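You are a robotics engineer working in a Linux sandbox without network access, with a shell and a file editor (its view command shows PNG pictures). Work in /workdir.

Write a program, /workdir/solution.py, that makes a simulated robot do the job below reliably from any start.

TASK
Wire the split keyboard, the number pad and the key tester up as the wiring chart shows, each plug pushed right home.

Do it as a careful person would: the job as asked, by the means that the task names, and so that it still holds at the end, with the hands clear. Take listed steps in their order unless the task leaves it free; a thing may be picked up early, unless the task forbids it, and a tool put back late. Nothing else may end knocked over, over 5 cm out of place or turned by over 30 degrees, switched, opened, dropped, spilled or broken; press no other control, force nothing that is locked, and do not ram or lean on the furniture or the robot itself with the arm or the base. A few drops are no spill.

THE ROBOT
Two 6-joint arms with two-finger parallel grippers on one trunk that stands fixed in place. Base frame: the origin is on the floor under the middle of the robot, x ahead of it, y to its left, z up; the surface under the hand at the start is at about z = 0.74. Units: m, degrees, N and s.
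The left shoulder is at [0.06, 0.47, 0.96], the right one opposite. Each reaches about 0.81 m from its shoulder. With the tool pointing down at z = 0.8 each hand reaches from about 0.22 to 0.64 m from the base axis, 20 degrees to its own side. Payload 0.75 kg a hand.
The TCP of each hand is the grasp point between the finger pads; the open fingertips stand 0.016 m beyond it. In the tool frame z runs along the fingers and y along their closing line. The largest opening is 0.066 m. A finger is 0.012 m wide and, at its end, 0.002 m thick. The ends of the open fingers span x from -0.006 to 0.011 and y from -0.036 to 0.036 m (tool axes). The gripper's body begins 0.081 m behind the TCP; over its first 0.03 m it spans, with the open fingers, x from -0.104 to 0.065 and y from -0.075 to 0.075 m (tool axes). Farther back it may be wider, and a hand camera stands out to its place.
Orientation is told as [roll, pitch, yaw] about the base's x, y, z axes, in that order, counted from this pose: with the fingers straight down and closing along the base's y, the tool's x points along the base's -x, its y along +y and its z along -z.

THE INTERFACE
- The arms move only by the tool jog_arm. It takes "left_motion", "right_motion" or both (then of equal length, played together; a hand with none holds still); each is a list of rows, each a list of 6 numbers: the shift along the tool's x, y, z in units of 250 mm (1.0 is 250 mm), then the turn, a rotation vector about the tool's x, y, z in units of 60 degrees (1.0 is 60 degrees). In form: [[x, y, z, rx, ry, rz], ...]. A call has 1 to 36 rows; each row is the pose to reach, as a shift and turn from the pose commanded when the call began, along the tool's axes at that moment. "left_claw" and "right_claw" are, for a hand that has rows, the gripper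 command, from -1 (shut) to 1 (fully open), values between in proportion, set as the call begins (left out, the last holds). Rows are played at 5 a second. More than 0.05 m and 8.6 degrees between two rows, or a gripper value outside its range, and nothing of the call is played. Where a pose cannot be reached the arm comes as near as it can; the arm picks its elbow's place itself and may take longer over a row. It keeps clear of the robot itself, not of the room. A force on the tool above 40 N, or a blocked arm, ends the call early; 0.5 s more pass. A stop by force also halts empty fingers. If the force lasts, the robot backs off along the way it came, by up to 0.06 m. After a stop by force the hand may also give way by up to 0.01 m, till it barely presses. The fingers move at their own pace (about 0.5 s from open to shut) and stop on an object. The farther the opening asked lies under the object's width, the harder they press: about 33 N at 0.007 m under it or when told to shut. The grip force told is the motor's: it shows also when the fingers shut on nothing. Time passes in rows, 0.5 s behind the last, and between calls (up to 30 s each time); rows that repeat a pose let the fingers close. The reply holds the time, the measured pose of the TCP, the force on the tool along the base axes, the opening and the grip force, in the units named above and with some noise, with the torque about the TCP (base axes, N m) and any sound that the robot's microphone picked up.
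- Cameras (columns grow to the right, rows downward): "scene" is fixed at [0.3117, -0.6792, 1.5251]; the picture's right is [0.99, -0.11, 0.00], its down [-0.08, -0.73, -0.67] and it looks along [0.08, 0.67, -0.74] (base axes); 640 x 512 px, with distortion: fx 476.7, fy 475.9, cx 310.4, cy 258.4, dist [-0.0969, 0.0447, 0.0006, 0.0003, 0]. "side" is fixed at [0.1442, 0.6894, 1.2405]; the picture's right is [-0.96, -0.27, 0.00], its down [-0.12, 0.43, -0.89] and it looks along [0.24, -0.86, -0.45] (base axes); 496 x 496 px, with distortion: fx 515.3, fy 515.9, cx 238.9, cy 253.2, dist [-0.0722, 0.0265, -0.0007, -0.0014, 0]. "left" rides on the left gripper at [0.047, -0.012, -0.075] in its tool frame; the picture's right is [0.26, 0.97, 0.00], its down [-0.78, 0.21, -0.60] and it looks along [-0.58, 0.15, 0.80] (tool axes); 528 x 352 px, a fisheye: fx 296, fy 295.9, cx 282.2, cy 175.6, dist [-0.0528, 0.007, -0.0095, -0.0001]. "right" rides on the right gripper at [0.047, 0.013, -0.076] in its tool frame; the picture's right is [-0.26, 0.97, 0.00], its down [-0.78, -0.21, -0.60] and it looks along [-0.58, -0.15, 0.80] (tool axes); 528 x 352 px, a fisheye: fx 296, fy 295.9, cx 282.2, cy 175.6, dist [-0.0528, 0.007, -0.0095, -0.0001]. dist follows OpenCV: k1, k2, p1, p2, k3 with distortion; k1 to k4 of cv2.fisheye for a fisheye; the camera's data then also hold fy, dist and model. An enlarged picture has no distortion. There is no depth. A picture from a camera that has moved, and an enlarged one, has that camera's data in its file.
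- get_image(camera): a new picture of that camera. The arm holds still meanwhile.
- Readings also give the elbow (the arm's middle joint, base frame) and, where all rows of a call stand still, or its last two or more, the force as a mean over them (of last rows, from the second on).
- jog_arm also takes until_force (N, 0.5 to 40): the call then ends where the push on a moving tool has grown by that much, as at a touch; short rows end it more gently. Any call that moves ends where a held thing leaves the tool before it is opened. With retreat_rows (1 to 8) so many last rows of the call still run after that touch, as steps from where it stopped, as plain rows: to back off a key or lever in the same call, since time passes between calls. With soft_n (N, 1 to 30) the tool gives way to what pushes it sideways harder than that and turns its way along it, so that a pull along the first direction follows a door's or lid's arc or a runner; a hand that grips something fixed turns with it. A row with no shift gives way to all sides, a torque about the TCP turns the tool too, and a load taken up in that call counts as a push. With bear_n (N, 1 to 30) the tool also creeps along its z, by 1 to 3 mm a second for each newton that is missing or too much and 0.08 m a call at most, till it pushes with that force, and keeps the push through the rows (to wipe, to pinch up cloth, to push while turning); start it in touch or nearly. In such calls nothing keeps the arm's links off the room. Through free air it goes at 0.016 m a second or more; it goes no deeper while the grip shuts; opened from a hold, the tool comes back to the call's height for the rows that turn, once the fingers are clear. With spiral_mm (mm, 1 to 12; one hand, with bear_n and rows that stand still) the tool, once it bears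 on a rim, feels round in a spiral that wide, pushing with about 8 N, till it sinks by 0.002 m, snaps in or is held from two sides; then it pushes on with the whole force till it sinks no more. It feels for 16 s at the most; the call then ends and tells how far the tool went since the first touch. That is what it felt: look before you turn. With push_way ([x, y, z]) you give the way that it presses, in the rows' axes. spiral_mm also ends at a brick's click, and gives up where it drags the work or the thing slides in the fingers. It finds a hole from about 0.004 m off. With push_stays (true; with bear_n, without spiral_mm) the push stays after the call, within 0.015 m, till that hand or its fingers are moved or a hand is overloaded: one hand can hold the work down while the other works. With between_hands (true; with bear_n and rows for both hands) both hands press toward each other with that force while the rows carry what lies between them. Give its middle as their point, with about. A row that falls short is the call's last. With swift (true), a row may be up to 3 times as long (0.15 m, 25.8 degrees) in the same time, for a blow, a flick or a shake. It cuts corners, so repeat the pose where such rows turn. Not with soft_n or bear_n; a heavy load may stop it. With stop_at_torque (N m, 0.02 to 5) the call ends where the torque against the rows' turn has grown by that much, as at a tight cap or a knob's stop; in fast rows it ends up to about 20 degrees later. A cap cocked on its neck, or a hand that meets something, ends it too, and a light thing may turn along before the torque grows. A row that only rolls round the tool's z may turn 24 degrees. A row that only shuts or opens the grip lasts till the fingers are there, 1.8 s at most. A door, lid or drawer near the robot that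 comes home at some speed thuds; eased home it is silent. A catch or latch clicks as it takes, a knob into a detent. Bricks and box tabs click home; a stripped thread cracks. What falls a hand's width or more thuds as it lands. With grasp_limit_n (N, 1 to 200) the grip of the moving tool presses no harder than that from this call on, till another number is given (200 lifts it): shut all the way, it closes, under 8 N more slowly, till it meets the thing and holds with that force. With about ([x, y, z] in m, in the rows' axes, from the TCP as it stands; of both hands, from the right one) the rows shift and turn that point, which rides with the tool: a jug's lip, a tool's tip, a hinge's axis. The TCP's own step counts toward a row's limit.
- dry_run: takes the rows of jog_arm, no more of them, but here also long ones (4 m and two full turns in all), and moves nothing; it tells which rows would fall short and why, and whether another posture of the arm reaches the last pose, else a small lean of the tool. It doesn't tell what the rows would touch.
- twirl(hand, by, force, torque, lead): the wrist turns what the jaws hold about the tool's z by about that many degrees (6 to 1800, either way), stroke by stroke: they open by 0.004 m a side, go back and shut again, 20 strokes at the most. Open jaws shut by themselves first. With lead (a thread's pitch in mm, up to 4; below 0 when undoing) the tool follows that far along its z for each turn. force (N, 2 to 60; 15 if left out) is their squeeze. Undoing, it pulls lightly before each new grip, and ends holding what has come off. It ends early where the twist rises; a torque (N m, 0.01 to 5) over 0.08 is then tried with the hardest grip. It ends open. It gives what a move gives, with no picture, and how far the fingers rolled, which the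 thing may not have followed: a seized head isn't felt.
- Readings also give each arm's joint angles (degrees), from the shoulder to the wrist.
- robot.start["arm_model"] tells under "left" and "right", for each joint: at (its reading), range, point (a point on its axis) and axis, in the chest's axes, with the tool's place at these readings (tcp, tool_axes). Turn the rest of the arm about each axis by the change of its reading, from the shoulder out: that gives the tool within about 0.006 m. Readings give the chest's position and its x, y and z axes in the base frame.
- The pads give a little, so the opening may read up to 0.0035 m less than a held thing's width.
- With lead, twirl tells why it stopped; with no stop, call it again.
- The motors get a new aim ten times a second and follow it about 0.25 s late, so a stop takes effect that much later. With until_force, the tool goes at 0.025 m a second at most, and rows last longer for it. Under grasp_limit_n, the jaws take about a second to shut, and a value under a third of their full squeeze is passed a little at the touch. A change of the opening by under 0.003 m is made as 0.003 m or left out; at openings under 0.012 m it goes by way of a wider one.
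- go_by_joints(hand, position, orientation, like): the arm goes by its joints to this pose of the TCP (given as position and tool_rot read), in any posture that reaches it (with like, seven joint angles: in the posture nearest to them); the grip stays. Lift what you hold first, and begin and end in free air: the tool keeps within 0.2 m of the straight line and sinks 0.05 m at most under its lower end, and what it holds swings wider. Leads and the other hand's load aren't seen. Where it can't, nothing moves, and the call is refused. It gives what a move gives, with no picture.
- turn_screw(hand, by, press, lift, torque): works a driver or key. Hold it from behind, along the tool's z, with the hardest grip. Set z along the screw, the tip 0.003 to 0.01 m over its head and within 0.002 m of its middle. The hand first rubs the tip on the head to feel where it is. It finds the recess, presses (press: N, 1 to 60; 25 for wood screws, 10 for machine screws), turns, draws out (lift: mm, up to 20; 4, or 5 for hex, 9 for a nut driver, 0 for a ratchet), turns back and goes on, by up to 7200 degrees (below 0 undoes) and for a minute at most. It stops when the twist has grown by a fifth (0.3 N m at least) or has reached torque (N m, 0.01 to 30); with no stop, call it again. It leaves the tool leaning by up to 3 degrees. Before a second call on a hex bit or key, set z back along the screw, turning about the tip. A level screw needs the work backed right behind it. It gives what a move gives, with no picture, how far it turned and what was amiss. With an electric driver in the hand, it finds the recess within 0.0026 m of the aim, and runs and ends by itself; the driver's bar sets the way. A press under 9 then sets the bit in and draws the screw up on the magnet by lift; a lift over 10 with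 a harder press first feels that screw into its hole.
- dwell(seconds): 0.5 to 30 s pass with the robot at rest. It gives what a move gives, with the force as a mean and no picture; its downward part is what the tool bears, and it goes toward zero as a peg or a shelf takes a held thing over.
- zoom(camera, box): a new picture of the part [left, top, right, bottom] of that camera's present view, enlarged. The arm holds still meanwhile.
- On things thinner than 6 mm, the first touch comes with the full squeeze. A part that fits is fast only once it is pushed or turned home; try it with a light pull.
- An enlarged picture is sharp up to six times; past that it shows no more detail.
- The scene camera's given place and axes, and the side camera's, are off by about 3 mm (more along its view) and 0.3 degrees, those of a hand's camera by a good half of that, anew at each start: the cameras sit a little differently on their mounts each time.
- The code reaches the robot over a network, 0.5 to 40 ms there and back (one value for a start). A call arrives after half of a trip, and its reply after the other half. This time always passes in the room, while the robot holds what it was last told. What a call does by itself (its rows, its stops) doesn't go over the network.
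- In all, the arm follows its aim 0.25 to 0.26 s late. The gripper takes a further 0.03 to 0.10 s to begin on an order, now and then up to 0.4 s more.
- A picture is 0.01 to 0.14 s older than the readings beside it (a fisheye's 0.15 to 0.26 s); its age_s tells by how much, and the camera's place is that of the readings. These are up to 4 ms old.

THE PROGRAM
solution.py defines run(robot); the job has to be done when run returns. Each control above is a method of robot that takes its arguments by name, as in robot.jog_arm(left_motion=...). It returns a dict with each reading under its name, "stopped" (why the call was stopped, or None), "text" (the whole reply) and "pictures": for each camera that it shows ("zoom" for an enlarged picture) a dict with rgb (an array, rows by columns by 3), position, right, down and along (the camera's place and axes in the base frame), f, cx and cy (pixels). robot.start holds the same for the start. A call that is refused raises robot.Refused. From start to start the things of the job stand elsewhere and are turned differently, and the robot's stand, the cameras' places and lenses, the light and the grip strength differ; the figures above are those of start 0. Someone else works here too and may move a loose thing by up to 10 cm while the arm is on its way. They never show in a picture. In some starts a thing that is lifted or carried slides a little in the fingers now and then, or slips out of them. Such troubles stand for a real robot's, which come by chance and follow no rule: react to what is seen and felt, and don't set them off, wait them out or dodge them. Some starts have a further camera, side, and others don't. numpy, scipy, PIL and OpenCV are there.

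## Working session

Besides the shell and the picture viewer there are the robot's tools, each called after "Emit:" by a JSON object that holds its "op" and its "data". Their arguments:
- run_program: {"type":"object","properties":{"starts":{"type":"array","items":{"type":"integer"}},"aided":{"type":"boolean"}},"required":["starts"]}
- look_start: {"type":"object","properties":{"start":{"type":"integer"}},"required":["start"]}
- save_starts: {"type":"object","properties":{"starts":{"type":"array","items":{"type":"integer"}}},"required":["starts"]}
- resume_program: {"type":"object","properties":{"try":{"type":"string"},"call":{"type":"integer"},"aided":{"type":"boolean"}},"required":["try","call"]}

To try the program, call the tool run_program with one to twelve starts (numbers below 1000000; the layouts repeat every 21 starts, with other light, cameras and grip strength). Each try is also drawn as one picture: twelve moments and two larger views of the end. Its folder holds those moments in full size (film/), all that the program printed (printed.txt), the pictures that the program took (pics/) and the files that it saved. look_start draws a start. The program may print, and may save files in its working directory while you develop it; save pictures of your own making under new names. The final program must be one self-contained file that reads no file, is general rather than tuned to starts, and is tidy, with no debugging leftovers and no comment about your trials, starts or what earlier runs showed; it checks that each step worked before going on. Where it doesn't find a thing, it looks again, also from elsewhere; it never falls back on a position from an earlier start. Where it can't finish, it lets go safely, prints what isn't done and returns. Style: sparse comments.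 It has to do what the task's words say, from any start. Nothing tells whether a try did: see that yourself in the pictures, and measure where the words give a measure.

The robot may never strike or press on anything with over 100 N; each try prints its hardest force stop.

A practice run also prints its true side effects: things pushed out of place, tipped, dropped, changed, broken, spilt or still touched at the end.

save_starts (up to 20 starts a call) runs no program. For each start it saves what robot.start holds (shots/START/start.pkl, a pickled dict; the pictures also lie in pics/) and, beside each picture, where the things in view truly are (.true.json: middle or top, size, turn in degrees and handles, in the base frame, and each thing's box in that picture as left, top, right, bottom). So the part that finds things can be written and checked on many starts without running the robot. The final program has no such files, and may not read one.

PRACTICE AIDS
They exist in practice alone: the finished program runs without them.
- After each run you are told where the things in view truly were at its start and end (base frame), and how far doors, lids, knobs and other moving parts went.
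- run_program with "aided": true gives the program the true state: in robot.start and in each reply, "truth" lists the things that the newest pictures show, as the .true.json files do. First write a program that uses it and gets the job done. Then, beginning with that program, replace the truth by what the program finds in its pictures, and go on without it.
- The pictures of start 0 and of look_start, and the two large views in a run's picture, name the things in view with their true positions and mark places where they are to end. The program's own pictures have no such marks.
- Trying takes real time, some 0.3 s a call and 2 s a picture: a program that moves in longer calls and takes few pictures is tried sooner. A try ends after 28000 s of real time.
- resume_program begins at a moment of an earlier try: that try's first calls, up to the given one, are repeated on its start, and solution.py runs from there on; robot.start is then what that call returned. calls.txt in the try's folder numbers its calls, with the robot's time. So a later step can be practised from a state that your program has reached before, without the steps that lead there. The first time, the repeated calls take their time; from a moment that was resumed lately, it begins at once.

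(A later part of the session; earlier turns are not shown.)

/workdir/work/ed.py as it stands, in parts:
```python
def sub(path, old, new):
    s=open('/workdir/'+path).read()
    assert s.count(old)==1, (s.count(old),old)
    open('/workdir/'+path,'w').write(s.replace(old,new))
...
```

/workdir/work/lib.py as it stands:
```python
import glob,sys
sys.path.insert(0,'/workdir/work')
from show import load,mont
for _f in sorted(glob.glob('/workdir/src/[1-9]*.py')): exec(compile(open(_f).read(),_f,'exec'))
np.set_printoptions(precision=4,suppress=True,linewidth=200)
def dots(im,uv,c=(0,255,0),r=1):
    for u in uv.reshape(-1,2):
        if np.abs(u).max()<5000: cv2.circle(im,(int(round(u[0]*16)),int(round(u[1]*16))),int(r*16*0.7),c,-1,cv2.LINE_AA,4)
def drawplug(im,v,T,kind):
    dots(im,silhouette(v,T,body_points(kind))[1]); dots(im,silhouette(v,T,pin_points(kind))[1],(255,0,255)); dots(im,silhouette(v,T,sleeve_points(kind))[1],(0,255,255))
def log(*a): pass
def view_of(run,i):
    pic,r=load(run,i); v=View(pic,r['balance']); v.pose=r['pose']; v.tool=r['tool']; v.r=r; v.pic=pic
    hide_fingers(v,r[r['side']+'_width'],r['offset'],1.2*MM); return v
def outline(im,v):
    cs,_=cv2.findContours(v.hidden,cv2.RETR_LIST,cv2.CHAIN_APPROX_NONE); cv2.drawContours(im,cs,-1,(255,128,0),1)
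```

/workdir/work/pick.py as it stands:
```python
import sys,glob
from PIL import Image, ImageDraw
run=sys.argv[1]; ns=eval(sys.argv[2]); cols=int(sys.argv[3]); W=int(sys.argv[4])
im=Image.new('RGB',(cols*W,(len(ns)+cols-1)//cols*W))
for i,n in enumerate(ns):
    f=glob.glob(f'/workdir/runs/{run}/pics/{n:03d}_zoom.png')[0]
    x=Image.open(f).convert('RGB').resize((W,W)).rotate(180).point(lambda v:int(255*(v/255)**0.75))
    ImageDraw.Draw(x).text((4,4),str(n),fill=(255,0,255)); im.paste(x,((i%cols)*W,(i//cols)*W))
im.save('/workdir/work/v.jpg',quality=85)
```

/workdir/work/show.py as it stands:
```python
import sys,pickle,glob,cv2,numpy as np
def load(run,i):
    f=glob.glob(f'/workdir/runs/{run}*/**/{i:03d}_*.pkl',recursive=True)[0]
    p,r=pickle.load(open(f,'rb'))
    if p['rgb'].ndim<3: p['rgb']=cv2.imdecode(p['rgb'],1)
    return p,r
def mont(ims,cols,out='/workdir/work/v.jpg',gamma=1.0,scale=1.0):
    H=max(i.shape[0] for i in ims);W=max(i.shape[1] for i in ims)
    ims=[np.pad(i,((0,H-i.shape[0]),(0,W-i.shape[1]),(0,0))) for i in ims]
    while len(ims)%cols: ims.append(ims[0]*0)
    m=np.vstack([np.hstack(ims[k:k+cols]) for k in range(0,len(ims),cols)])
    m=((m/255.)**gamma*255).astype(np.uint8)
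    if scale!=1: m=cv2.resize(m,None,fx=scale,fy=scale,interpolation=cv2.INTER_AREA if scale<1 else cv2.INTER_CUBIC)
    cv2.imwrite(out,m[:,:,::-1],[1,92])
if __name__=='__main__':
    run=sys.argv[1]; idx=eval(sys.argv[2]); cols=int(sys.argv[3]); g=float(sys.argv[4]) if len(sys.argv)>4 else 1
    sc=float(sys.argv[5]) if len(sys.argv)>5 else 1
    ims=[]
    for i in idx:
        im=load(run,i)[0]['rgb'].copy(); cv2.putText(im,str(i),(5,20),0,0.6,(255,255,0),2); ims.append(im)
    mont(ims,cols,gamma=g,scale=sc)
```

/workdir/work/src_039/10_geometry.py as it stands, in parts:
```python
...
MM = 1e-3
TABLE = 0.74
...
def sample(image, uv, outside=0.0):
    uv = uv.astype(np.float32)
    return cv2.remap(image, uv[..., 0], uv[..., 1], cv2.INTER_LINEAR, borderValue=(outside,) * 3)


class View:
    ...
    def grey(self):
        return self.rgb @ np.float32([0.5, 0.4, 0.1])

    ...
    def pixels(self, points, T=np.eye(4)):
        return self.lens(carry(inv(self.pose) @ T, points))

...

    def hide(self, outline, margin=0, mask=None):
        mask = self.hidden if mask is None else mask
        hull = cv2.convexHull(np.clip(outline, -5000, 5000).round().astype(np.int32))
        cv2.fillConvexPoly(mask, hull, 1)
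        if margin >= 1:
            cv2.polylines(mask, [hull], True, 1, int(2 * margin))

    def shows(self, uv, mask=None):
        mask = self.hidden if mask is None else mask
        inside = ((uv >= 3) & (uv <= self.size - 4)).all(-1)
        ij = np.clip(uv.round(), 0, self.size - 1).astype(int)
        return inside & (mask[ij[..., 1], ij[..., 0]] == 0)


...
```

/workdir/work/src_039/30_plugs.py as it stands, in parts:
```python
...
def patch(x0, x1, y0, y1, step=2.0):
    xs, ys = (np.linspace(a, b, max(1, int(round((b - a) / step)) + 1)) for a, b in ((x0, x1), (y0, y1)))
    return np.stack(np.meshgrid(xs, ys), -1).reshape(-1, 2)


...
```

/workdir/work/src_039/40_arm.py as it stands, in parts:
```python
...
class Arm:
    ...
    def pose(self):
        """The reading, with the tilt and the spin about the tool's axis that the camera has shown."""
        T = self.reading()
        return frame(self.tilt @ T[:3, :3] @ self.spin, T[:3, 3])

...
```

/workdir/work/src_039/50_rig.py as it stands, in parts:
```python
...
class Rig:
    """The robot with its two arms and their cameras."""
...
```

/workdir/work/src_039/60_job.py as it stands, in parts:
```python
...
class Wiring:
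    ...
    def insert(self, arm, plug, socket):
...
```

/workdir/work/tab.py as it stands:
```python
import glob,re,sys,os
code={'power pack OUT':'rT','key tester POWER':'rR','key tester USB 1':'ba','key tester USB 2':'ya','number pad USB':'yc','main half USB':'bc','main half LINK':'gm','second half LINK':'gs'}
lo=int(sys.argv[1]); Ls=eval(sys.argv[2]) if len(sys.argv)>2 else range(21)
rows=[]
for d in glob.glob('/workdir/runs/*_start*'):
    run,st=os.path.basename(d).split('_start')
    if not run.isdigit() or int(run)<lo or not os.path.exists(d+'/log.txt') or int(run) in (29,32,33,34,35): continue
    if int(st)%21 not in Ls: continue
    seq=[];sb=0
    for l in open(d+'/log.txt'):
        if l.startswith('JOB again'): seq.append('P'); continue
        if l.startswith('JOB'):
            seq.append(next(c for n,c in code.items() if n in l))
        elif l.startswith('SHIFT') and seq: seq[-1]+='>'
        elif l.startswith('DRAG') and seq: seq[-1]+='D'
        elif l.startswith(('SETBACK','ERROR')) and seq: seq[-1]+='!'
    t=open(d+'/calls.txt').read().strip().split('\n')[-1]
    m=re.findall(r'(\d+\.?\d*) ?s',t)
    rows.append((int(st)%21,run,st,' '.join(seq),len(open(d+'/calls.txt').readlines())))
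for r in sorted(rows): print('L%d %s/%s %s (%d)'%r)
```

View /workdir/work/v.jpg

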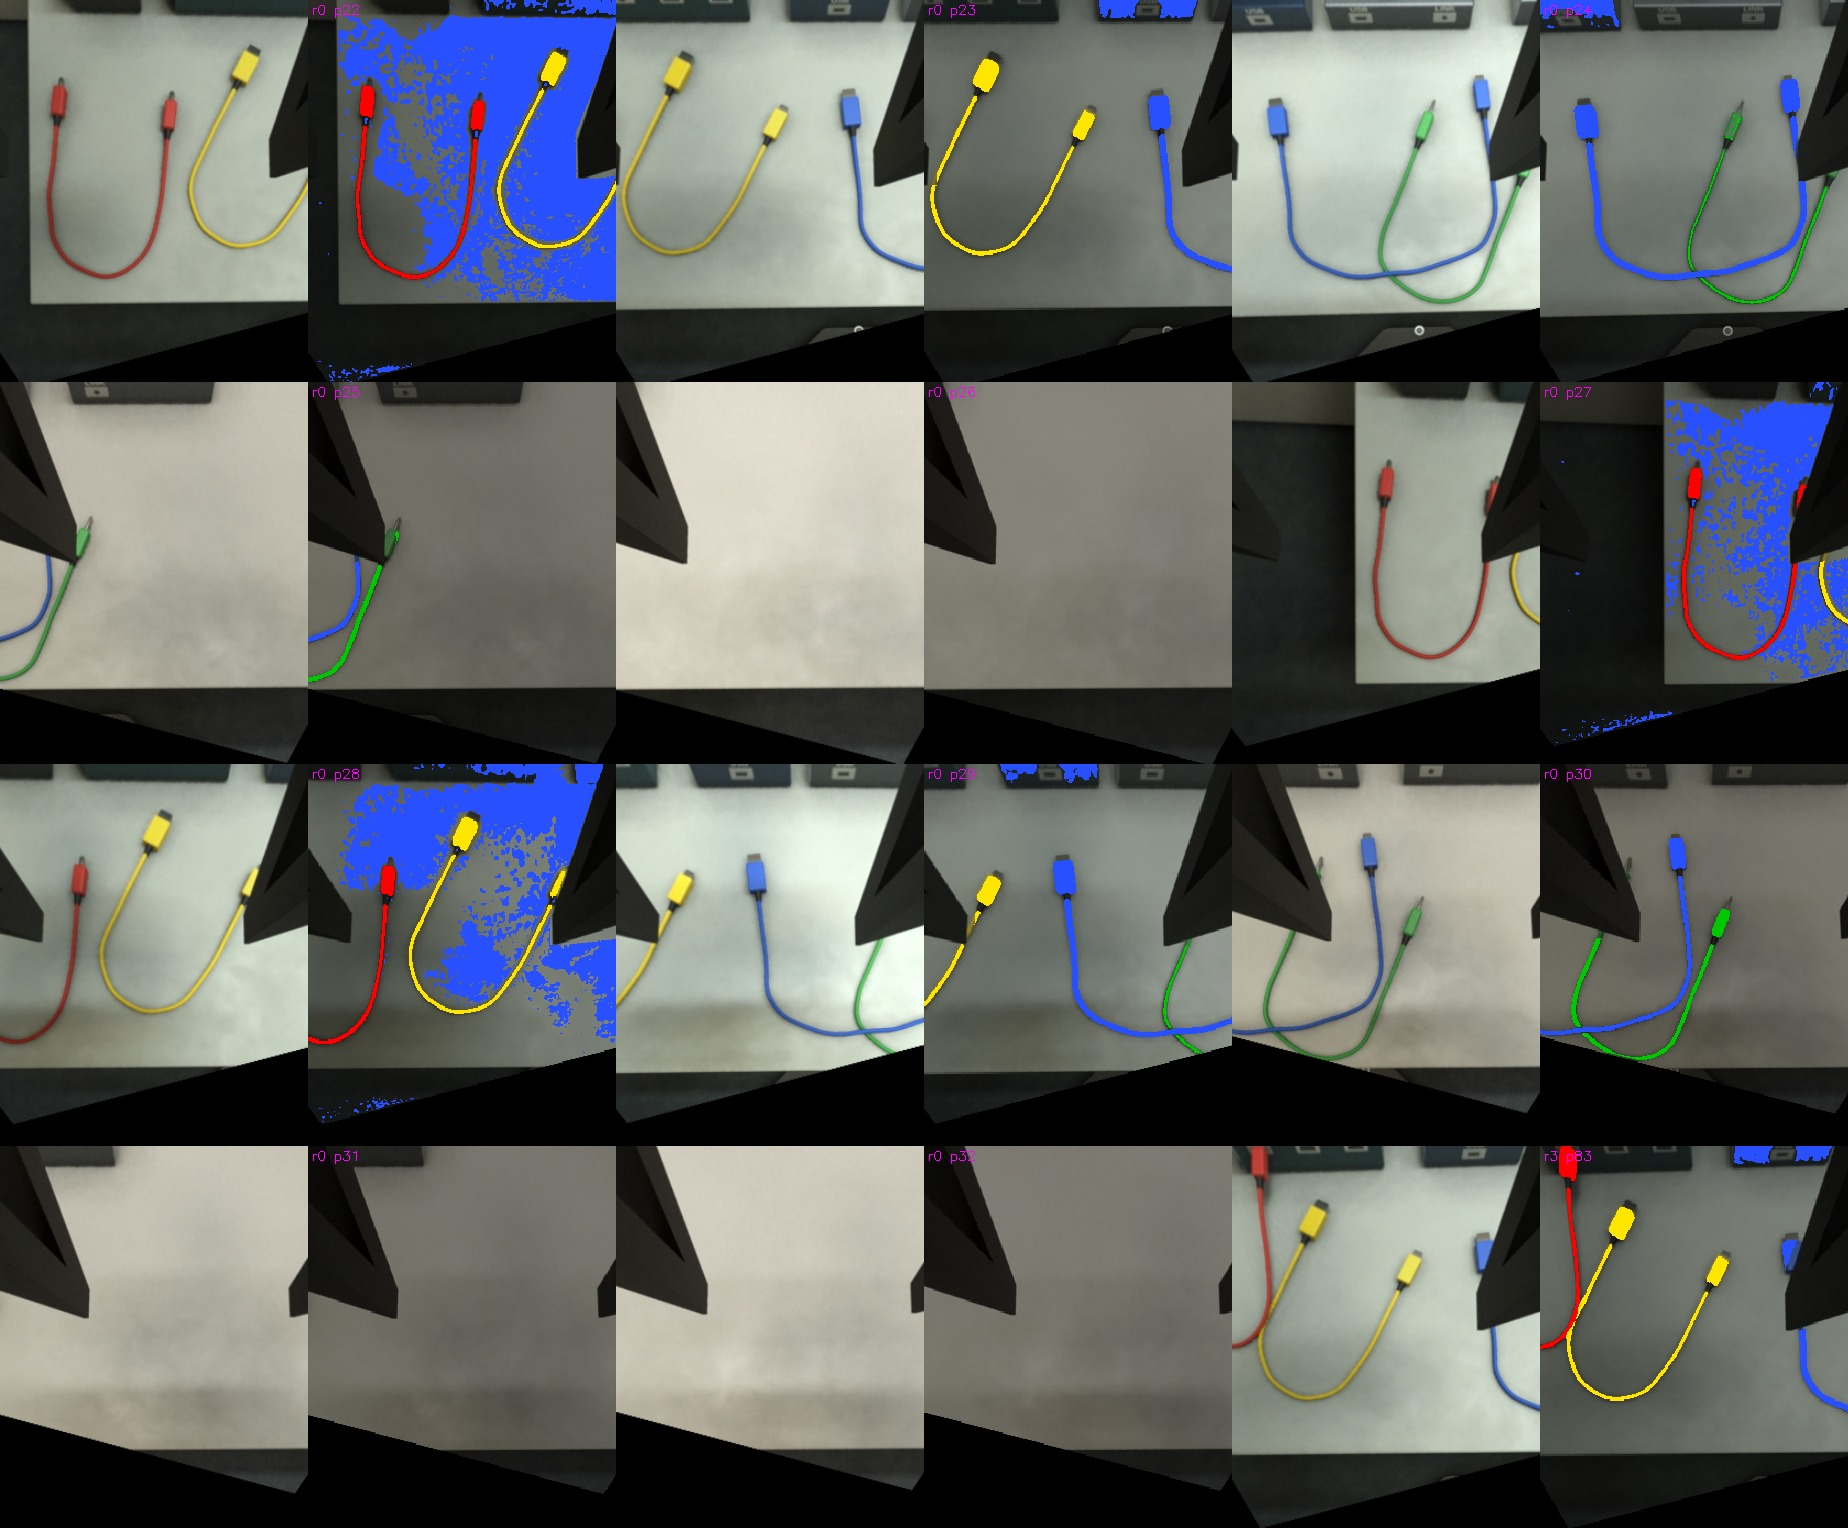

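```bash
cd /workdir; cat src/40_arm.py; cat src/35_chart.py; sed -n 262,310p src/60_job.py
```

```text
JOINTS = [0, 1, 3, 4, 5, 6]
STIFFNESS = np.degrees([1.35, 5.0, 4.0, 1.15, 2.35, 1.0])  # N m a radian
PAD = np.array([2.5, 0, 11.0]) * MM
PAD_GIVE = 1.1 * MM
WIDE_OPEN = 0.066


def tool_axes(pitch=0.0, yaw=0.0):
    return euler(0, pitch, yaw) @ FINGERS_DOWN


class Arm:
    """One arm. A joint lags its command by sag + or - friction; both are learnt from free moves and fed forward."""

    def __init__(self, rig, side):
        self.rig, self.side = rig, side
        self.sign = 1 if side == 'left' else -1
        model, chest = rig.reply['arm_model'][side], np.array(rig.reply['chest position'])
        self.q0 = np.radians(model['at'])[JOINTS]
        self.limits = np.radians(model['range'])[JOINTS]
        self.pivots = np.array(model['point'])[JOINTS] + chest
        self.axes = unit(np.array(model['axis'])[JOINTS])
        self.home = frame(Rotation.from_matrix(np.array(model['tool_axes']).T).as_matrix(), model['tcp'] + chest)
        self.command, self.aim, self.anchored = self.reading(), self.q0.copy(), False
        self.lag = np.radians([[0, 0.2], [-1.0, 0.7], [-0.6, 0.35], [0, 0.25], [0, 0.2], [0, 0.35]])
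        self.doubt = np.array([np.diag(np.radians([0.6, 0.2])**2)] * 6)
        self.tilt, self.spin, self.high_error, self.finger_offset = EYE, EYE, np.zeros(3), 0.0
        self.wide = View(rig.reply['pictures'][side])
        self.camera = inv(self.reading()) @ self.wide.pose
        table = np.insert(patch(300, 440, -60, 60, 4) * MM + [0, self.pose()[1, 3]], 2, TABLE, 1)
        white = np.median(sample(self.wide.rgb, self.wide.pixels(table)[None])[0], axis=0) + 1
        self.balance = np.clip(white.mean() / white, 0.75, 1.3)

    def value(self, name):
        return self.rig.reply[f'{self.side}_{name}']

    def reading(self):
        return frame(euler(*self.value('tool_rot')) @ FINGERS_DOWN, self.value('position'))

    def pose(self):
        """The reading, with the tilt and the spin about the tool's axis that the camera has shown."""
        T = self.reading()
        return frame(self.tilt @ T[:3, :3] @ self.spin, T[:3, 3])

    def as_read(self, T):
        return frame(self.tilt.T @ T[:3, :3] @ self.spin.T, T[:3, 3])

    def correct(self, turn):
        """Takes in that the hand is truly turned by this much more, about the base's axes."""
        R = turned(turn) @ self.pose()[:3, :3]
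        self.spin = self.spin @ turned(UP * turn[2] / R[2, 2])
        self.tilt = R @ (self.reading()[:3, :3] @ self.spin).T

    def forward(self, q):
        T, axes, pivots = np.eye(4), [], []
        for axis, pivot, angle in zip(self.axes, self.pivots, q - self.q0):
            axes.append(T[:3, :3] @ axis)
            pivots.append(carry(T, pivot))
            R = turned(axis * angle)
            T = T @ frame(R, pivot - R @ pivot)
        T = T @ self.home
        return T, np.vstack([np.cross(axes, T[:3, 3] - pivots).T, np.transpose(axes)])

    def solve(self, T, q):
        q = q.copy()
        for _ in range(40):
            here, J = self.forward(q)
            miss = np.r_[T[:3, 3] - here[:3, 3], cv2.Rodrigues(T[:3, :3] @ here[:3, :3].T)[0].ravel()]
            if np.abs(miss).max() < 2e-5:
                break
            step = np.linalg.solve(J.T @ J + 1e-5 * np.eye(6), J.T @ miss)
            q += step * min(1, 0.3 / np.abs(step).max())
            q[2] = max(q[2], 0.1)
        return q

    def joints(self):
        return self.solve(self.reading(), np.radians(self.value('joint angles'))[JOINTS])

    def strain(self, goal, least_room=2.5):
        """How near a goal is to a stretched elbow, a straight wrist or a joint's end; infinite where it is out of reach."""
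        T = self.as_read(goal)
        q = self.solve(T, self.q0)
        _, _, elbow, forearm, wrist, _ = np.degrees(q)
        room = np.degrees(np.minimum(q - self.limits[:, 0], self.limits[:, 1] - q)).min()
        if norm(gap(self.forward(q)[0], T)) > 1e-3 or room < least_room or elbow < 18 or wrist < 8 or abs(forearm) > 100:
            return np.inf
        return (max(0, 42 - elbow) / 12)**2 + (max(0, 26 - wrist) / 8)**2 + (max(0, 8 - room) / 3)**2

    def play(self, poses, claw=None, rest=3, pace=0.04):
        """Runs the command through these poses and lets the arm come to rest; False if it ended early."""
        path = [self.command]
        for T in poses:
            start, step = path[-1], gap(path[-1], T)
            count = int(max(norm(step[:3]) / pace, np.degrees(norm(step[3:])) / 7)) + 1
            path += [stepped(start, step * (k + 1) / count) for k in range(count)]
        path = path[1:] + path[-1:] * rest
        grip = {} if claw is None else {self.side + '_claw': float(np.clip(2 * claw / WIDE_OPEN - 1, -1, 1))}
        for k in range(0, len(path), 36):
            part = path[k:k + 36]
            rows = [(gap(self.command, T) / np.repeat([0.25, np.pi / 3], 3)).tolist() for T in part]
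            reply = self.rig.call('jog_arm', **{self.side + '_motion': rows}, **grip)
            short = re.search(r'out of reach.*?row (\d+)', reply['text'])
            self.command = self.reading() if reply['stopped'] else part[int(short[1]) - 1 if short else -1]
            if reply['stopped'] or short:
                self.anchored = False
                return False
        return True

    def grip(self, opening):
        self.play([self.command], claw=opening, rest=2)

    def learn(self, before, way):
        q = self.joints()
        lead, moved = self.aim - q, q - before
        travel = norm(moved[:3])
        if np.abs(lead - self.lag[:, 0] - way * self.lag[:, 1]).max() > np.radians(2.5):
            self.anchored = False
            return
        for j in range(6):
            self.doubt[j] += np.diag(np.radians([0.05, 0.015])**2 + (travel * np.array([0.02, 0.002]))**2)
            h = np.array([1.0, way[j]])
            surprise = lead[j] - h @ self.lag[j]
            if way[j] and (moved[j] * way[j] > np.radians(0.08) or surprise * way[j] > 0):
                gain = self.doubt[j] @ h / (h @ self.doubt[j] @ h + np.radians(0.1)**2)
                self.lag[j] += gain * np.clip(surprise, -0.02, 0.02)
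                self.doubt[j] -= np.outer(gain, h @ self.doubt[j])
        self.lag[:, 1] = np.clip(self.lag[:, 1], np.radians(0.08), np.radians(2))

    def step(self, goal, via=(), force=None, **options):
        """Moves to a goal. With force, the move is in touch, and the pads press with that force on top of it."""
        q = start = self.joints()
        path = []
        for T in via:
            q = self.solve(self.as_read(T), q)
            path.append(self.forward(q + self.lag[:, 0])[0])
        end = self.solve(self.as_read(goal), q)
        way = np.sign(end - q) * (np.abs(end - q) > np.radians([0.05, 0.05, 0.05, 0.15, 0.15, 0.15]))
        self.aim = end + self.lag[:, 0] + way * self.lag[:, 1]
        if force is not None:
            T, J = self.forward(end)
            self.aim += J.T @ np.r_[force, np.cross(T[:3, :3] @ PAD, force)] / STIFFNESS
        done = self.play(path + [self.forward(self.aim)[0]], **options)
        if done and force is None and not via and norm(end - start) < 0.5:
            self.learn(start, way)
        return done

    def nudge(self, point, goal, learn=True):
        """Brings a point of the tool to a goal with the three big joints, while the wrist stays as it is."""
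        q = self.joints()
        T, J = self.forward(q)
        here = carry(self.pose(), point)
        need = np.linalg.solve(J[:3, :3] + np.cross(J[3:, :3].T, here - T[:3, 3]).T, goal - here)
        way = np.r_[np.sign(need) * (np.abs(need) > np.radians(0.025)), 0, 0, 0]
        self.aim = q + np.r_[need, 0, 0, 0] + self.lag[:, 0] + way * self.lag[:, 1]
        done = self.play([self.forward(self.aim)[0]])
        if done and learn:
            self.learn(q, way)
        return done

    def anchor(self, goal):
        """Goes to a pose in free air by the joints, after which the command is known outright."""
        try:
            self.rig.call('go_by_joints', hand=self.side, position=goal[:3, 3].tolist(),
                          orientation=angles(goal[:3, :3] @ FINGERS_DOWN).tolist(),
                          like=np.insert(np.degrees(self.solve(goal, self.q0)), 2, 0).tolist())
        except self.rig.robot.Refused:
            return
        self.command, self.anchored = goal, not self.rig.reply['stopped']


def read_chart(view, board, kinds):
    """The colours of the wires that end at the chart's row of sockets, from left to right; None where it is not clear."""
    votes, colours = Counter(), list(CABLES)
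    ends = sorted((colour, kind) for colour in CABLES for kind in CABLES[colour])
    for slant in range(-18, 19, 6):
        uv = view.pixels(on_face(face_grid(360, -120, 120, 2)[:, ::-1]), board @ frame(euler(slant)))
        purity = np.array([sample(tint(view, colour)[1], uv) for colour in colours])
        for line in np.where((purity.max(0) > 0.18) & view.shows(uv), purity.argmax(0), -1):
            runs = [(k, list(run)) for k, run in groupby(range(len(line)), line.__getitem__) if k >= 0]
            wires = [(colours[k], np.mean(run)) for k, run in runs if 2 <= len(run) <= 12]
            for first in range(len(wires) - len(kinds) + 1):
                row, places = zip(*wires[first:first + len(kinds)])
                if sorted(zip(row, kinds)) == ends and np.diff(places).max() < 2.5 * np.diff(places).min():
                    votes[row] += 1
    return next((row for row, count in votes.items() if count >= max(4, 0.8 * sum(votes.values()))), None)
        """Views of the chart behind the row, each with the board's rough plane: the first pictures, then new ones."""
        board = frame(euler(pitch=25), [0.77, 0.04, TABLE + 0.12])
        for picture in self.rig.robot.start['pictures'].values():
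            yield View(picture), board
        for aside, arm in product((0.08, -0.1, 0, 0.2, -0.22), self.arms):
            place = np.array([0.32, aside / 2 + 0.15 * arm.sign, TABLE + 0.29 - 0.03 * (self.rounds % 3)])
            x, y, _ = carry(board, [0, aside, 0]) - place
            self.travel(arm, frame(tool_axes(-12, np.degrees(np.arctan2(y, x))), place))
            yield self.look(arm, box_points(shift(y=aside) @ board, 0, 0, 260, 60)), shift(y=aside) @ board

    def study_chart(self):
        for view, board in self.chart_views():
            row = read_chart(view, board, [socket.kind for socket in self.sockets])
            log('  chart', row)
            if row:
                for socket, colour in zip(self.sockets, row):
                    socket.colour, socket.sort = colour, (colour, socket.kind)
                return
        raise Setback('the chart cannot be read')

    def sockets_in(self, arm, view, T, depth, half_width, half_height):
        """The empty sockets about T. They stand upright, which tells the hand's true tilt."""
        found = find_sockets(view, T, depth, half_width, half_height)
        if found:
            weight = 1 if view.scale(T) > 4 else 0.6
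            arm.correct(weight * np.mean([turn_of(level(S)[:3, :3] @ S[:3, :3].T) for _, S in found], 0))
        found = [(kind, level(arm.pose() @ inv(view.tool) @ S)) for kind, S in found]
        log('  sockets', *['%s %s %.1f' % (k, S[:3, 3] * 1e3, heading(S)) for k, S in found], angles(arm.tilt), '%.1f' % heading(arm.spin))
        return found

    def scan(self, arm, x, z, first):
        """One hand's pass along the row. A socket that shows from two places tells the hand's true heading."""
        sightings, errors = [], []
        for y in arm.sign * np.arange(first, -0.02, -0.07):
            self.travel(arm, frame(tool_axes(-8), [x, y, z]))
            T, place = shift(x + 0.15, y, TABLE + 0.021), arm.pose()[:3, 3]
            for kind, S in self.sockets_in(arm, self.look(arm, box_points(T, -56, 56, 78, 27)), T, 56, 68, 22):
                for other_kind, other, before in sightings:
                    seen, true = (other - S)[:3, 3] + place - before, place - before
                    if other_kind == kind and abs((other - S)[1, 3]) < 0.015 and norm(true) > 0.04:
                        errors.append(np.arctan2(np.cross(seen, true)[2], seen[:2] @ true[:2]))
                sightings.append((kind, S, place))
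        error = np.median(errors or [0]) * UP
        log('  yaw', np.degrees(errors))
        arm.correct(error)
        return [(kind, frame(turned(error), place) @ shift(*-place) @ S) for kind, S, place in sightings]

    def survey(self):
        """Looks along the row till every empty socket is found."""
```

```bash
cd /workdir; cat work/t2.py | head -50; cat work/dev.py; ls runs/039_start78 | head -20; ls runs/039_start78/pics | head -8; ls shots | wc -l
```

```text
from lib import *
import pickle
def world(run,call):
    d=f'/workdir/runs/{run}'
    class R: pass
    r=R(); r.start=pickle.load(open(d+'/first.st','rb'))
    w=Wiring(r); S=pickle.load(open(d+'/state_%04d.st'%call,'rb')); vars(w).update(S['w'])
    for o,v in zip(w.sockets+w.arms,S['s']+S['a']): vars(o).update(v)
    return w
if __name__=='__main__':
    w=world('025_start108',355); s=w.sockets[4]; s.pose[:3,3]=[0.549,-0.021,0.754]; s.tries=0
    print([(round(c,1),a.side,p) for c,a,p in w.ways(s)])
    for a in w.arms:
        for p in (-16,-20,-24,-28,-32,-40):
            print(a.side,p,np.degrees(a.solve(a.as_read(s.pose@grasp_of('usb_c',p)),a.q0)).round(),end=' | ')
        print()
    a=w.arms[1]; print(np.degrees(a.limits).round().T)
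    for yaw in (-50,-25,0,25,50):
        print('yaw',yaw,np.degrees(a.solve(a.as_read(frame(euler(yaw=yaw),[0.45,-0.02,0.744])@grasp_of('usb_c',-28)),a.q0)).round())
        for x in (0.42,0.47):
            print(x,' '.join('%s%d:%.0f'%(ar.side[0],p,min(c,9)) for y in np.arange(0.1,-0.15,-0.03) for c,ar,p in [w.best_way(frame(euler(yaw=yaw),[x,y,0.744]),s,w.ways(s))]))


import pickle, time
_log = open('log.txt', 'w')
np.set_printoptions(precision=1, suppress=True, linewidth=200)
def log(*a):
    print(' '.join(' '.join(str(x).split()) if not isinstance(x, str) else x for x in a).replace('[ ', '['), file=_log, flush=True)
_n = [0]
def keep(picture, view, rig, arm):
    d = {k: v for k, v in rig.reply.items() if k not in ('pictures', 'arm_model')}
    d.update(pose=view.pose, tool=view.tool, balance=view.balance, side=arm.side, offset=arm.finger_offset)
    p = dict(picture); p['rgb'] = cv2.imencode('.jpg', np.asarray(picture['rgb']), [1, 97, cv2.IMWRITE_JPEG_SAMPLING_FACTOR, cv2.IMWRITE_JPEG_SAMPLING_FACTOR_444])[1]
    pickle.dump((p, d), open('%03d_%s.pkl' % (_n[0], arm.side), 'wb'))
    _n[0] += 1
    return '%d call %d t %.0f' % (_n[0] - 1, _calls[0], rig.reply['time'])
_call = Rig.call
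_calls = [0]
_last = {}
def _logged(self, name, **kw):
    _calls[0] += 1
    r = _call(self, name, **kw)
    extra = [l for l in r['text'].split('\n') if not l.startswith(('left', 'right', 'chest', 'time', 'every row', 'truth')) and not (l.startswith('stops so far') and not r.get('stopped'))]
    if extra and name not in ('zoom', 'get_image'): log('   [%d %s t=%.1f]' % (_calls[0], name, self.reply['time']), *[e[:200] for e in extra])
    return r
Rig.call = _logged
_advance = Wiring.advance
def _dumping(self):
    robot, self.rig.robot, look, self.look = self.rig.robot, None, self.look, None
    plain = lambda o, skip=(): {k: v for k, v in vars(o).items() if k not in skip}
    if RESUME and not _last.get('resumed'):
        _last['resumed'] = 1
        d = pickle.load(open(RESUME, 'rb'))
        vars(self).update(d['w']); vars(self.rig).update(d['rig'])
        for o, v in zip(self.sockets + self.arms, d['s'] + d['a']): vars(o).update(v)
    else:
        pickle.dump(dict(w=plain(self, ('rig', 'arms', 'look', 'sockets', 'loose', 'held', 'trouble')), s=[plain(s) for s in self.sockets],
                         a=[plain(a, ('rig', 'wide')) for a in self.arms], rig=dict(snaps=self.rig.snaps, pops=self.rig.pops)), open('state_%04d.st' % _calls[0], 'wb'))
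    self.rig.robot, self.look = robot, look
    log('ROUND', self.rounds, 'call', _calls[0])
    HOOK(self)
    return _advance(self)
Wiring.advance = _dumping
_rig_init = Rig.__init__
def _resuming(self, robot):
    if RESUME:
        class R: pass
        first = pickle.load(open(RESUME.rsplit('/', 1)[0] + '/first.st', 'rb'))
        r = R(); r.start = first
        _rig_init(self, r)
        self.robot, self.reply = robot, {**first, **robot.start}
        _calls[0] = int(RESUME[-7:-3])
    else:
        first = dict(robot.start)
        _rig_init(self, robot)
    pickle.dump({k: v for k, v in first.items() if k != 'truth'}, open('first.st', 'wb'))
Rig.__init__ = _resuming
RESUME = None
def HOOK(w): pass
000_left.pkl
001_left.pkl
002_left.pkl
003_left.pkl
004_left.pkl
005_left.pkl
006_right.pkl
007_right.pkl
008_right.pkl
009_right.pkl
010_right.pkl
011_right.pkl
012_left.pkl
013_left.pkl
014_left.pkl
015_left.pkl
016_left.pkl
017_left.pkl
018_right.pkl
019_right.pkl
000_left.json
000_left.png
000_right.json
000_right.png
000_scene.json
000_scene.png
000_side.json
000_side.png
40
```

```bash
cd /workdir/work; cat lib.py | head -40; cat > t_wb.py <<'E'
from t2 import *
import os
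def white(v):
    x,y,_=v.tool[:3,3]
    table=np.insert(patch(260,520,-120,120,4)*MM+[0,y],2,TABLE,1)
    uv=v.pixels(table); ok=v.shows(uv)
    if ok.sum()<300: return None
    c=sample(v.rgb,uv[ok][None])[0]; c=c[c.sum(1)>=np.percentile(c.sum(1),60)]
    return np.median(c,0)+1
for run in sys.argv[1:]:
    d=f'/workdir/runs/{run}'
    n=len(glob.glob(d+'/*.pkl'))
    res={'left':[],'right':[]}; bal={}
    for i in range(0,min(n,120)):
        v=view_of(run,i)
        if v.tool[2,3]>0.9:
            w=white(v)
            if w is not None: res[v.r['side']].append(w*v.balance/(w*v.balance).mean()); bal[v.r['side']]=v.balance
    print(run,*[f"{s} bal {np.round(bal[s]*100)} med {np.round(np.median(res[s],0)*100)} b-range {np.round(np.percentile([r[2]-max(r[:2]) for r in res[s]],[5,95])*100)}" for s in res if res[s]])
E
python3 t_wb.py $(cd ../runs; ls -d 036* 037* 038* 039* 025* 026*)
```

```text
import glob,sys
sys.path.insert(0,'/workdir/work')
from show import load,mont
for _f in sorted(glob.glob('/workdir/src/[1-9]*.py')): exec(compile(open(_f).read(),_f,'exec'))
np.set_printoptions(precision=4,suppress=True,linewidth=200)
def dots(im,uv,c=(0,255,0),r=1):
    for u in uv.reshape(-1,2):
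        if np.abs(u).max()<5000: cv2.circle(im,(int(round(u[0]*16)),int(round(u[1]*16))),int(r*16*0.7),c,-1,cv2.LINE_AA,4)
def drawplug(im,v,T,kind):
    dots(im,silhouette(v,T,body_points(kind))[1]); dots(im,silhouette(v,T,pin_points(kind))[1],(255,0,255)); dots(im,silhouette(v,T,sleeve_points(kind))[1],(0,255,255))
def log(*a): pass
def view_of(run,i):
    pic,r=load(run,i); v=View(pic,r['balance']); v.pose=r['pose']; v.tool=r['tool']; v.r=r; v.pic=pic
    hide_fingers(v,r[r['side']+'_width'],r['offset'],1.2*MM); return v
def outline(im,v):
    cs,_=cv2.findContours(v.hidden,cv2.RETR_LIST,cv2.CHAIN_APPROX_NONE); cv2.drawContours(im,cs,-1,(255,128,0),1)
025_start101 left bal [ 99.  97. 104.] med [ 98. 100. 102.] b-range [-1.  3.] right bal [109. 100.  93.] med [101. 100.  99.] b-range [-3. -2.]
025_start102 left bal [ 95.  97. 110.] med [ 99. 100. 101.] b-range [-1.  2.] right bal [ 97.  97. 106.] med [100. 100. 100.] b-range [0. 1.]
025_start103 left bal [ 91.  97. 115.] med [ 99. 100. 101.] b-range [-3.  3.] right bal [ 93.  99. 110.] med [101. 100. 100.] b-range [-1. -1.]
025_start104 left bal [ 93.  98. 111.] med [ 98. 100. 102.] b-range [-1.  3.] right bal [ 98.  98. 104.] med [101. 100.  99.] b-range [-3. -2.]
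025_start105 left bal [ 96.  98. 106.] med [ 98. 100. 102.] b-range [-1.  3.] right bal [ 99.  98. 103.] med [100. 100. 100.] b-range [-1.  1.]
025_start106 left bal [ 92.  97. 114.] med [ 98. 100. 102.] b-range [2. 6.] right bal [ 94.  98. 110.] med [100. 100. 100.] b-range [-0.  2.]
025_start107 left bal [ 94.  97. 112.] med [ 99.  99. 102.] b-range [1. 3.] right bal [ 94.  97. 111.] med [100. 100. 100.] b-range [0. 0.]
025_start108 left bal [ 99.  98. 103.] med [ 99.  98. 103.] b-range [1. 5.] right bal [101.  98. 102.] med [101. 100. 100.] b-range [-2. -1.]
026_start109 left bal [102.  97. 101.] med [ 99. 100. 101.] b-range [-2.  3.] right bal [101.  98. 101.] med [101. 100.  99.] b-range [-2. -1.]
026_start110 left bal [ 95.  98. 107.] med [ 99. 101. 101.] b-range [-3.  2.] right bal [100.  98. 102.] med [101. 100.  99.] b-range [-2. -2.]
026_start111 left bal [ 94.  98. 109.] med [ 99. 101. 100.] b-range [-3.  1.] right bal [ 98.  97. 106.] med [101.  99. 100.] b-range [-2.  0.]
026_start112 left bal [ 99.  98. 103.] med [ 99. 100. 101.] b-range [-1.  4.] right bal [105.  98.  98.] med [100. 100. 100.] b-range [-1.  0.]
026_start113 left bal [ 99.  97. 105.] med [ 99. 100. 101.] b-range [-1.  2.] right bal [ 99.  97. 104.] med [100. 100. 100.] b-range [-1. -0.]
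026_start114 left bal [ 97.  97. 107.] med [ 98.  99. 103.] b-range [3. 7.] right bal [ 96.  99. 106.] med [101.  99. 100.] b-range [-1. -1.]
026_start115 left bal [ 93.  97. 112.] med [ 94.  98. 108.] b-range [ 7. 10.] right bal [ 99.  99. 103.] med [100. 100. 100.] b-range [-1. -0.]
026_start116 left bal [ 94.  98. 108.] med [ 99. 100. 101.] b-range [-1.  2.] right bal [100.  99. 101.] med [100. 100. 100.] b-range [-1.  0.]
026_start117 left bal [ 98.  97. 105.] med [ 96. 100. 104.] b-range [2. 5.] right bal [100.  98. 102.] med [100. 100. 100.] b-range [-0.  1.]
026_start118 left bal [ 96.  98. 107.] med [ 98. 100. 102.] b-range [-1.  4.] right bal [100.  98. 102.] med [101. 100.  99.] b-range [-2. -1.]
026_start119 left bal [100. 100. 100.] med [103. 103.  94.] b-range [-11.  -7.] right bal [ 98.  98. 105.] med [101. 100.  99.] b-range [-2. -1.]
026_start120 left bal [ 92.  97. 112.] med [ 98. 100. 102.] b-range [1. 5.] right bal [100.  98. 103.] med [101. 100.  99.] b-range [-3. -1.]
036_start43 left bal [ 91.  92. 122.] med [ 94.  94. 112.] b-range [14. 20.] right bal [ 99.  97. 105.] med [101. 100. 100.] b-range [-1. -1.]
036_start45 left bal [ 98.  97. 105.] med [ 98.  99. 103.] b-range [1. 5.] right bal [100.  97. 103.] med [101. 100.  99.] b-range [-2. -1.]
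036_start47 left bal [ 91.  95. 117.] med [ 95.  98. 107.] b-range [ 5. 11.] right bal [100.  97. 103.] med [101. 100.  99.] b-range [-1. -1.]
036_start49 left bal [ 99.  97. 104.] med [ 99.  99. 102.] b-range [1. 4.] right bal [103.  99.  98.] med [100. 100.  99.] b-range [-1. -1.]
036_start53 left bal [ 95.  97. 109.] med [ 98. 100. 102.] b-range [1. 5.] right bal [101.  97. 102.] med [100. 100. 100.] b-range [-1.  0.]
036_start58 left bal [ 98.  99. 103.] med [ 98. 100. 102.] b-range [-1.  3.] right bal [105.  99.  97.] med [100. 100. 100.] b-range [-2. -0.]
037_start42 left bal [ 90.  96. 119.] med [ 93.  98. 109.] b-range [ 9. 12.] right bal [ 96.  99. 106.] med [101. 100.  99.] b-range [-2. -1.]
037_start56 left bal [100. 100. 100.] med [102. 103.  95.] b-range [-10.  -6.] right bal [102.  98. 100.] med [101. 100.  99.] b-range [-3. -2.]
037_start62 left bal [ 92.  98. 112.] med [ 97. 100. 103.] b-range [1. 4.] right bal [100.  96. 104.] med [101. 100.  99.] b-range [-2. -1.]
037_start66 left bal [ 94.  98. 109.] med [ 97. 100. 103.] b-range [-1.  7.] right bal [ 95.  98. 108.] med [ 98.  99. 101.] b-range [-0.  7.]
037_start70 left bal [ 97.  98. 106.] med [ 98.  99. 103.] b-range [1. 4.] right bal [ 99.  99. 102.] med [100. 100. 100.] b-range [-1. -0.]
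037_start74 left bal [ 93.  98. 111.] med [ 98.  99. 102.] b-range [2. 5.] right bal [ 94.  99. 108.] med [ 98. 100. 103.] b-range [3. 4.]
038_start44 left bal [ 94.  99. 107.] med [ 97. 100. 103.] b-range [0. 4.] right bal [102.  99. 100.] med [101. 100. 100.] b-range [-1. -1.]
038_start46 left bal [ 92.  98. 112.] med [100. 100. 100.] b-range [-2.  1.] right bal [100.  97. 104.] med [101. 100.  99.] b-range [-2. -1.]
038_start55 left bal [ 95.  98. 109.] med [ 99. 100. 101.] b-range [0. 3.] right bal [ 95.  98. 107.] med [100. 100. 100.] b-range [-1.  0.]
038_start57 left bal [ 93.  99. 110.] med [ 99. 101.  99.] b-range [-4. -0.] right bal [ 92.  99. 111.] med [ 98. 101. 101.] b-range [-1.  1.]
038_start61 left bal [100.  96. 104.] med [101. 101.  98.] b-range [-6. -1.] right bal [ 98.  97. 106.] med [100. 100. 100.] b-range [-1.  1.]
038_start64 left bal [ 90.  99. 113.] med [ 96. 101. 103.] b-range [1. 5.] right bal [ 98.  99. 103.] med [101. 100. 100.] b-range [-1. -1.]
038_start68 left bal [ 96.  99. 106.] med [ 98. 100. 102.] b-range [-1.  4.] right bal [ 99.  99. 103.] med [ 99.  99. 103.] b-range [2. 4.]
038_start83 left bal [ 98.  96. 107.] med [ 98. 100. 103.] b-range [1. 3.] right bal [102.  97. 101.] med [102.  99.  99.] b-range [-3. -1.]
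039_start63 left bal [ 95.  99. 106.] med [ 98. 100. 101.] b-range [-28.   2.] right bal [111.  97.  93.] med [101. 100.  99.] b-range [-4. -2.]
039_start67 left bal [ 99.  98. 103.] med [ 98. 100. 103.] b-range [0. 3.] right bal [ 99.  99. 102.] med [101. 100.  99.] b-range [-2. -1.]
039_start76 left bal [ 94.  96. 112.] med [100. 101.  99.] b-range [-3.  1.] right bal [ 99.  97. 105.] med [101. 100.  99.] b-range [-2. -1.]
039_start77 left bal [100. 100. 100.] med [107. 103.  91.] b-range [-19. -13.] right bal [ 97.  98. 106.] med [100. 100. 100.] b-range [-1.  1.]
039_start78 left bal [ 83.  94. 130.] med [ 81.  96. 123.] b-range [25. 29.] right bal [ 97.  98. 106.] med [101.  99. 100.] b-range [-2. -0.]
039_start95 left bal [ 96.  98. 107.] med [100. 100. 100.] b-range [-1.  2.] right bal [ 96.  99. 106.] med [ 99. 100. 101.] b-range [-0.  5.]
```

View /workdir/runs/039_start78/pics/000_left.png

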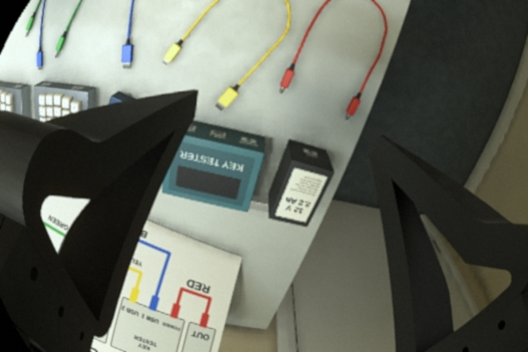

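```bash
cd /workdir
cd work; cat ed.py; python3 - <<'E'
from ed import *
sub('/workdir/src/40_arm.py','''        table = np.insert(patch(300, 440, -60, 60, 4) * MM + [0, self.pose()[1, 3]], 2, TABLE, 1)
        white = np.median(sample(self.wide.rgb, self.wide.pixels(table)[None])[0], axis=0) + 1
        self.balance = np.clip(white.mean() / white, 0.75, 1.3)
''','''        table = np.insert(patch(280, 520, -140, 140, 4) * MM + [0, self.pose()[1, 3]], 2, TABLE, 1)
        self.balance = self.wide.balance_on(table)
''')
sub('/workdir/src/10_geometry.py','''    def hide(self, outline''','''    def balance_on(self, points):
        """The gains that make the brighter half of these points grey."""
        uv = self.pixels(points)
        colours = sample(self.rgb, uv[None])[0][self.shows(uv)] + 1
        bright = colours[colours.min(1) >= np.median(colours.min(1))]
        return np.median(bright.mean(1, keepdims=True) / bright, axis=0)

    def hide(self, outline''')
E
cat > t_wb2.py <<'E'
from t2 import *
import os
def white(v):
    x,y,_=v.tool[:3,3]
    table=np.insert(patch(260,520,-120,120,4)*MM+[0,y],2,TABLE,1)
    uv=v.pixels(table); ok=v.shows(uv)
    if ok.sum()<300: return None
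    c=sample(v.rgb,uv[ok][None])[0]; c=c[c.sum(1)>=np.percentile(c.sum(1),60)]
    return np.median(c,0)+1
class R: pass
for run in sys.argv[1:]:
    d=f'/workdir/runs/{run}'
    r=R(); r.start=pickle.load(open(d+'/first.st','rb')); rig=Rig(r)
    bal={a.side:a.balance for a in rig.arms}
    n=len(glob.glob(d+'/*.pkl'))
    res={'left':[],'right':[]}
    for i in range(0,min(n,60)):
        v=view_of(run,i)
        if v.tool[2,3]>0.9:
            w=white(v); b=bal[v.r['side']]
            if w is not None: res[v.r['side']].append(w*b/(w*b).mean())
    print(run[4:],*[f"{s[0]} {np.round(np.median(res[s],0)*100).astype(int)}" for s in res if res[s]],end=' | ')
E
python3 t_wb2.py $(cd ../runs; ls -d 036* 037* 038* 039* 025* 026*)
```

```text
def sub(path, old, new):
    s=open('/workdir/'+path).read()
    assert s.count(old)==1, (s.count(old),old)
    open('/workdir/'+path,'w').write(s.replace(old,new))
def between(path, a, b, new):
    s=open('/workdir/'+path).read()
    i=s.index(a); j=s.index(b,i+1) if b else len(s)
    open('/workdir/'+path,'w').write(s[:i]+new+s[j:])
J='src/60_job.py'
start101 l [ 99 100 101] r [101 100  99] | start102 l [100 100 100] r [100 100 100] | start103 l [ 99 100 100] r [101 100 100] | start104 l [ 99 100 101] r [101 100  99] | start105 l [ 99 100 101] r [100 100 100] | start106 l [ 97 100 104] r [100 100 100] | start107 l [ 99  99 101] r [100 100 100] | start108 l [ 99  99 102] r [101 100 100] | start109 l [ 99 100 101] r [101 100  99] | start110 l [ 99 101 100] r [101 100  99] | start111 l [ 99 101 100] r [101  99 100] | start112 l [ 99 100 101] r [100 100 100] | start113 l [ 99 100 101] r [100 100 100] | start114 l [ 98  99 103] r [101  99 100] | start115 l [ 95  98 107] r [100 100 100] | start116 l [100 100 100] r [100 100 100] | start117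 l [ 97 100 103] r [100 100 100] | start118 l [ 98 100 102] r [101 100  99] | start119 l [103 103  94] r [101 100  99] | start120 l [ 98 100 102] r [101 100  99] | start43 l [ 94  94 112] r [101 100 100] | start45 l [ 99 100 102] r [101 100  99] | start47 l [ 95  98 107] r [101 100 100] | start49 l [ 99 100 101] r [100 100  99] | start53 l [ 98 100 102] r [100 100 100] | start58 l [ 98 100 102] r [100 100 100] | start42 l [ 94  98 108] r [101 100  99] | start56 l [103 103  95] r [101 100  99] | start62 l [ 98 100 102] r [101 100  99] | start66 l [ 99 100 102] r [ 99  99 101] | start70 l [ 99  99 102] r [100 100 100] | start74 l [ 98 100 102] r [ 98 100 103] | start44 l [ 99 100 101] r [101 100 100] | start46 l [100 101 100] r [101 100  99] | start55 l [ 99 100 101] r [100 100 100] | start57 l [ 99 101  99] r [ 98 101 101] | start61 l [100 101  99] r [100 100 100] | start64 l [ 95 101 104] r [101 100 100] | start68 l [ 99 100 101] r [ 99  99 103] | start83 l [ 98 100 102] r [102  97 101] | start63 l [ 98 100 101] r [101 100  99] | start67 l [ 99 100 101] r [101 100  99] | start76 l [100 101  99] r [101 100  99] | start77 l [107 103  91] r [100 100 100] | start78 l [ 81  96 123] r [101  99 100] | start95 l [100 100 100] r [ 98 100 102] | Traceback (most recent call last):
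  File "<stdin>", line 2, in <module>
  File "/workdir/work/ed.py", line 2, in sub
    s=open('/workdir/'+path).read()
      ~~~~^^^^^^^^^^^^^^^^^^
FileNotFoundError: [Errno 2] No such file or directory: '/workdir//workdir/src/40_arm.py'
```

```bash
cd /workdir/work; python3 - <<'E'
from ed import *
sub('src/40_arm.py','''        table = np.insert(patch(300, 440, -60, 60, 4) * MM + [0, self.pose()[1, 3]], 2, TABLE, 1)
        white = np.median(sample(self.wide.rgb, self.wide.pixels(table)[None])[0], axis=0) + 1
        self.balance = np.clip(white.mean() / white, 0.75, 1.3)
''','''        table = np.insert(patch(280, 520, -140, 140, 4) * MM + [0, self.pose()[1, 3]], 2, TABLE, 1)
        self.balance = self.wide.balance_on(table)
''')
sub('src/10_geometry.py','''    def hide(self, outline''','''    def balance_on(self, points):
        """The gains that make the brighter half of these points grey."""
        uv = self.pixels(points)
        colours = sample(self.rgb, uv[None])[0][self.shows(uv)] + 1
        bright = colours[colours.min(1) >= np.median(colours.min(1))]
        return np.median(bright.mean(1, keepdims=True) / bright, axis=0)

    def hide(self, outline''')
E
python3 t_wb2.py $(cd ../runs; ls -d 036* 037* 038* 039* 025* 026*)
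```

```text
start101 l [100 101  99] r [ 99 100 101] | start102 l [101 100  99] r [100 100 100] | start103 l [100 100  99] r [100 100 100] | start104 l [101 100  99] r [100 100 100] | start105 l [101 101  99] r [100 100 100] | start106 l [ 99 100 101] r [100 100 101] | start107 l [100 100 100] r [100 100 100] | start108 l [100 100 100] r [100 100 100] | start109 l [101 100 100] r [100 100 100] | start110 l [100 101  99] r [100 100 100] | start111 l [100 101  99] r [100  99 101] | start112 l [100 100 100] r [ 99 100 101] | start113 l [100 100 100] r [100 100 100] | start114 l [ 99  99 101] r [100 100 100] | start115 l [101 100  99] r [100 100 100] | start116 l [101 100  99] r [100 100 101] | start117 l [100 100 100] r [ 99 100 101] | start118 l [100 100 101] r [100 100 100] | start119 l [ 99 101 100] r [100 101 100] | start120 l [102 100  98] r [100 100 100] | start43 l [ 99 100 102] r [100 100 100] | start45 l [100 100 100] r [100 100 100] | start47 l [101 100  99] r [100 102  98] | start49 l [100 100 100] r [ 99 100 101] | start53 l [100 100 100] r [100 100 100] | start58 l [ 99 100 101] r [100 100 100] | start42 l [100 100 100] r [100 100 100] | start56 l [100 100 100] r [100 100 100] | start62 l [101 100  99] r [100 100 100] | start66 l [100 100 100] r [100  99 101] | start70 l [100 100 100] r [100 100 100] | start74 l [100 100 100] r [100 100 100] | start44 l [100 100 100] r [100 100 101] | start46 l [102 101  98] r [100 100 100] | start55 l [100 100 100] r [100 100 100] | start57 l [101 101  98] r [ 97 101 101] | start61 l [101 101  99] r [100 100 100] | start64 l [ 99 101 100] r [100 100 100] | start68 l [101 100  99] r [100 100 100] | start83 l [100 100  99] r [101  97 102] | start63 l [101 100  99] r [100 100 100] | start67 l [100 100 100] r [100 100 101] | start76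 l [103 101  96] r [100 100 100] | start77 l [100 100 100] r [100 100 100] | start78 l [100 100 100] r [100 100 100] | start95 l [101 100  99] r [ 98 100 102] | 
```

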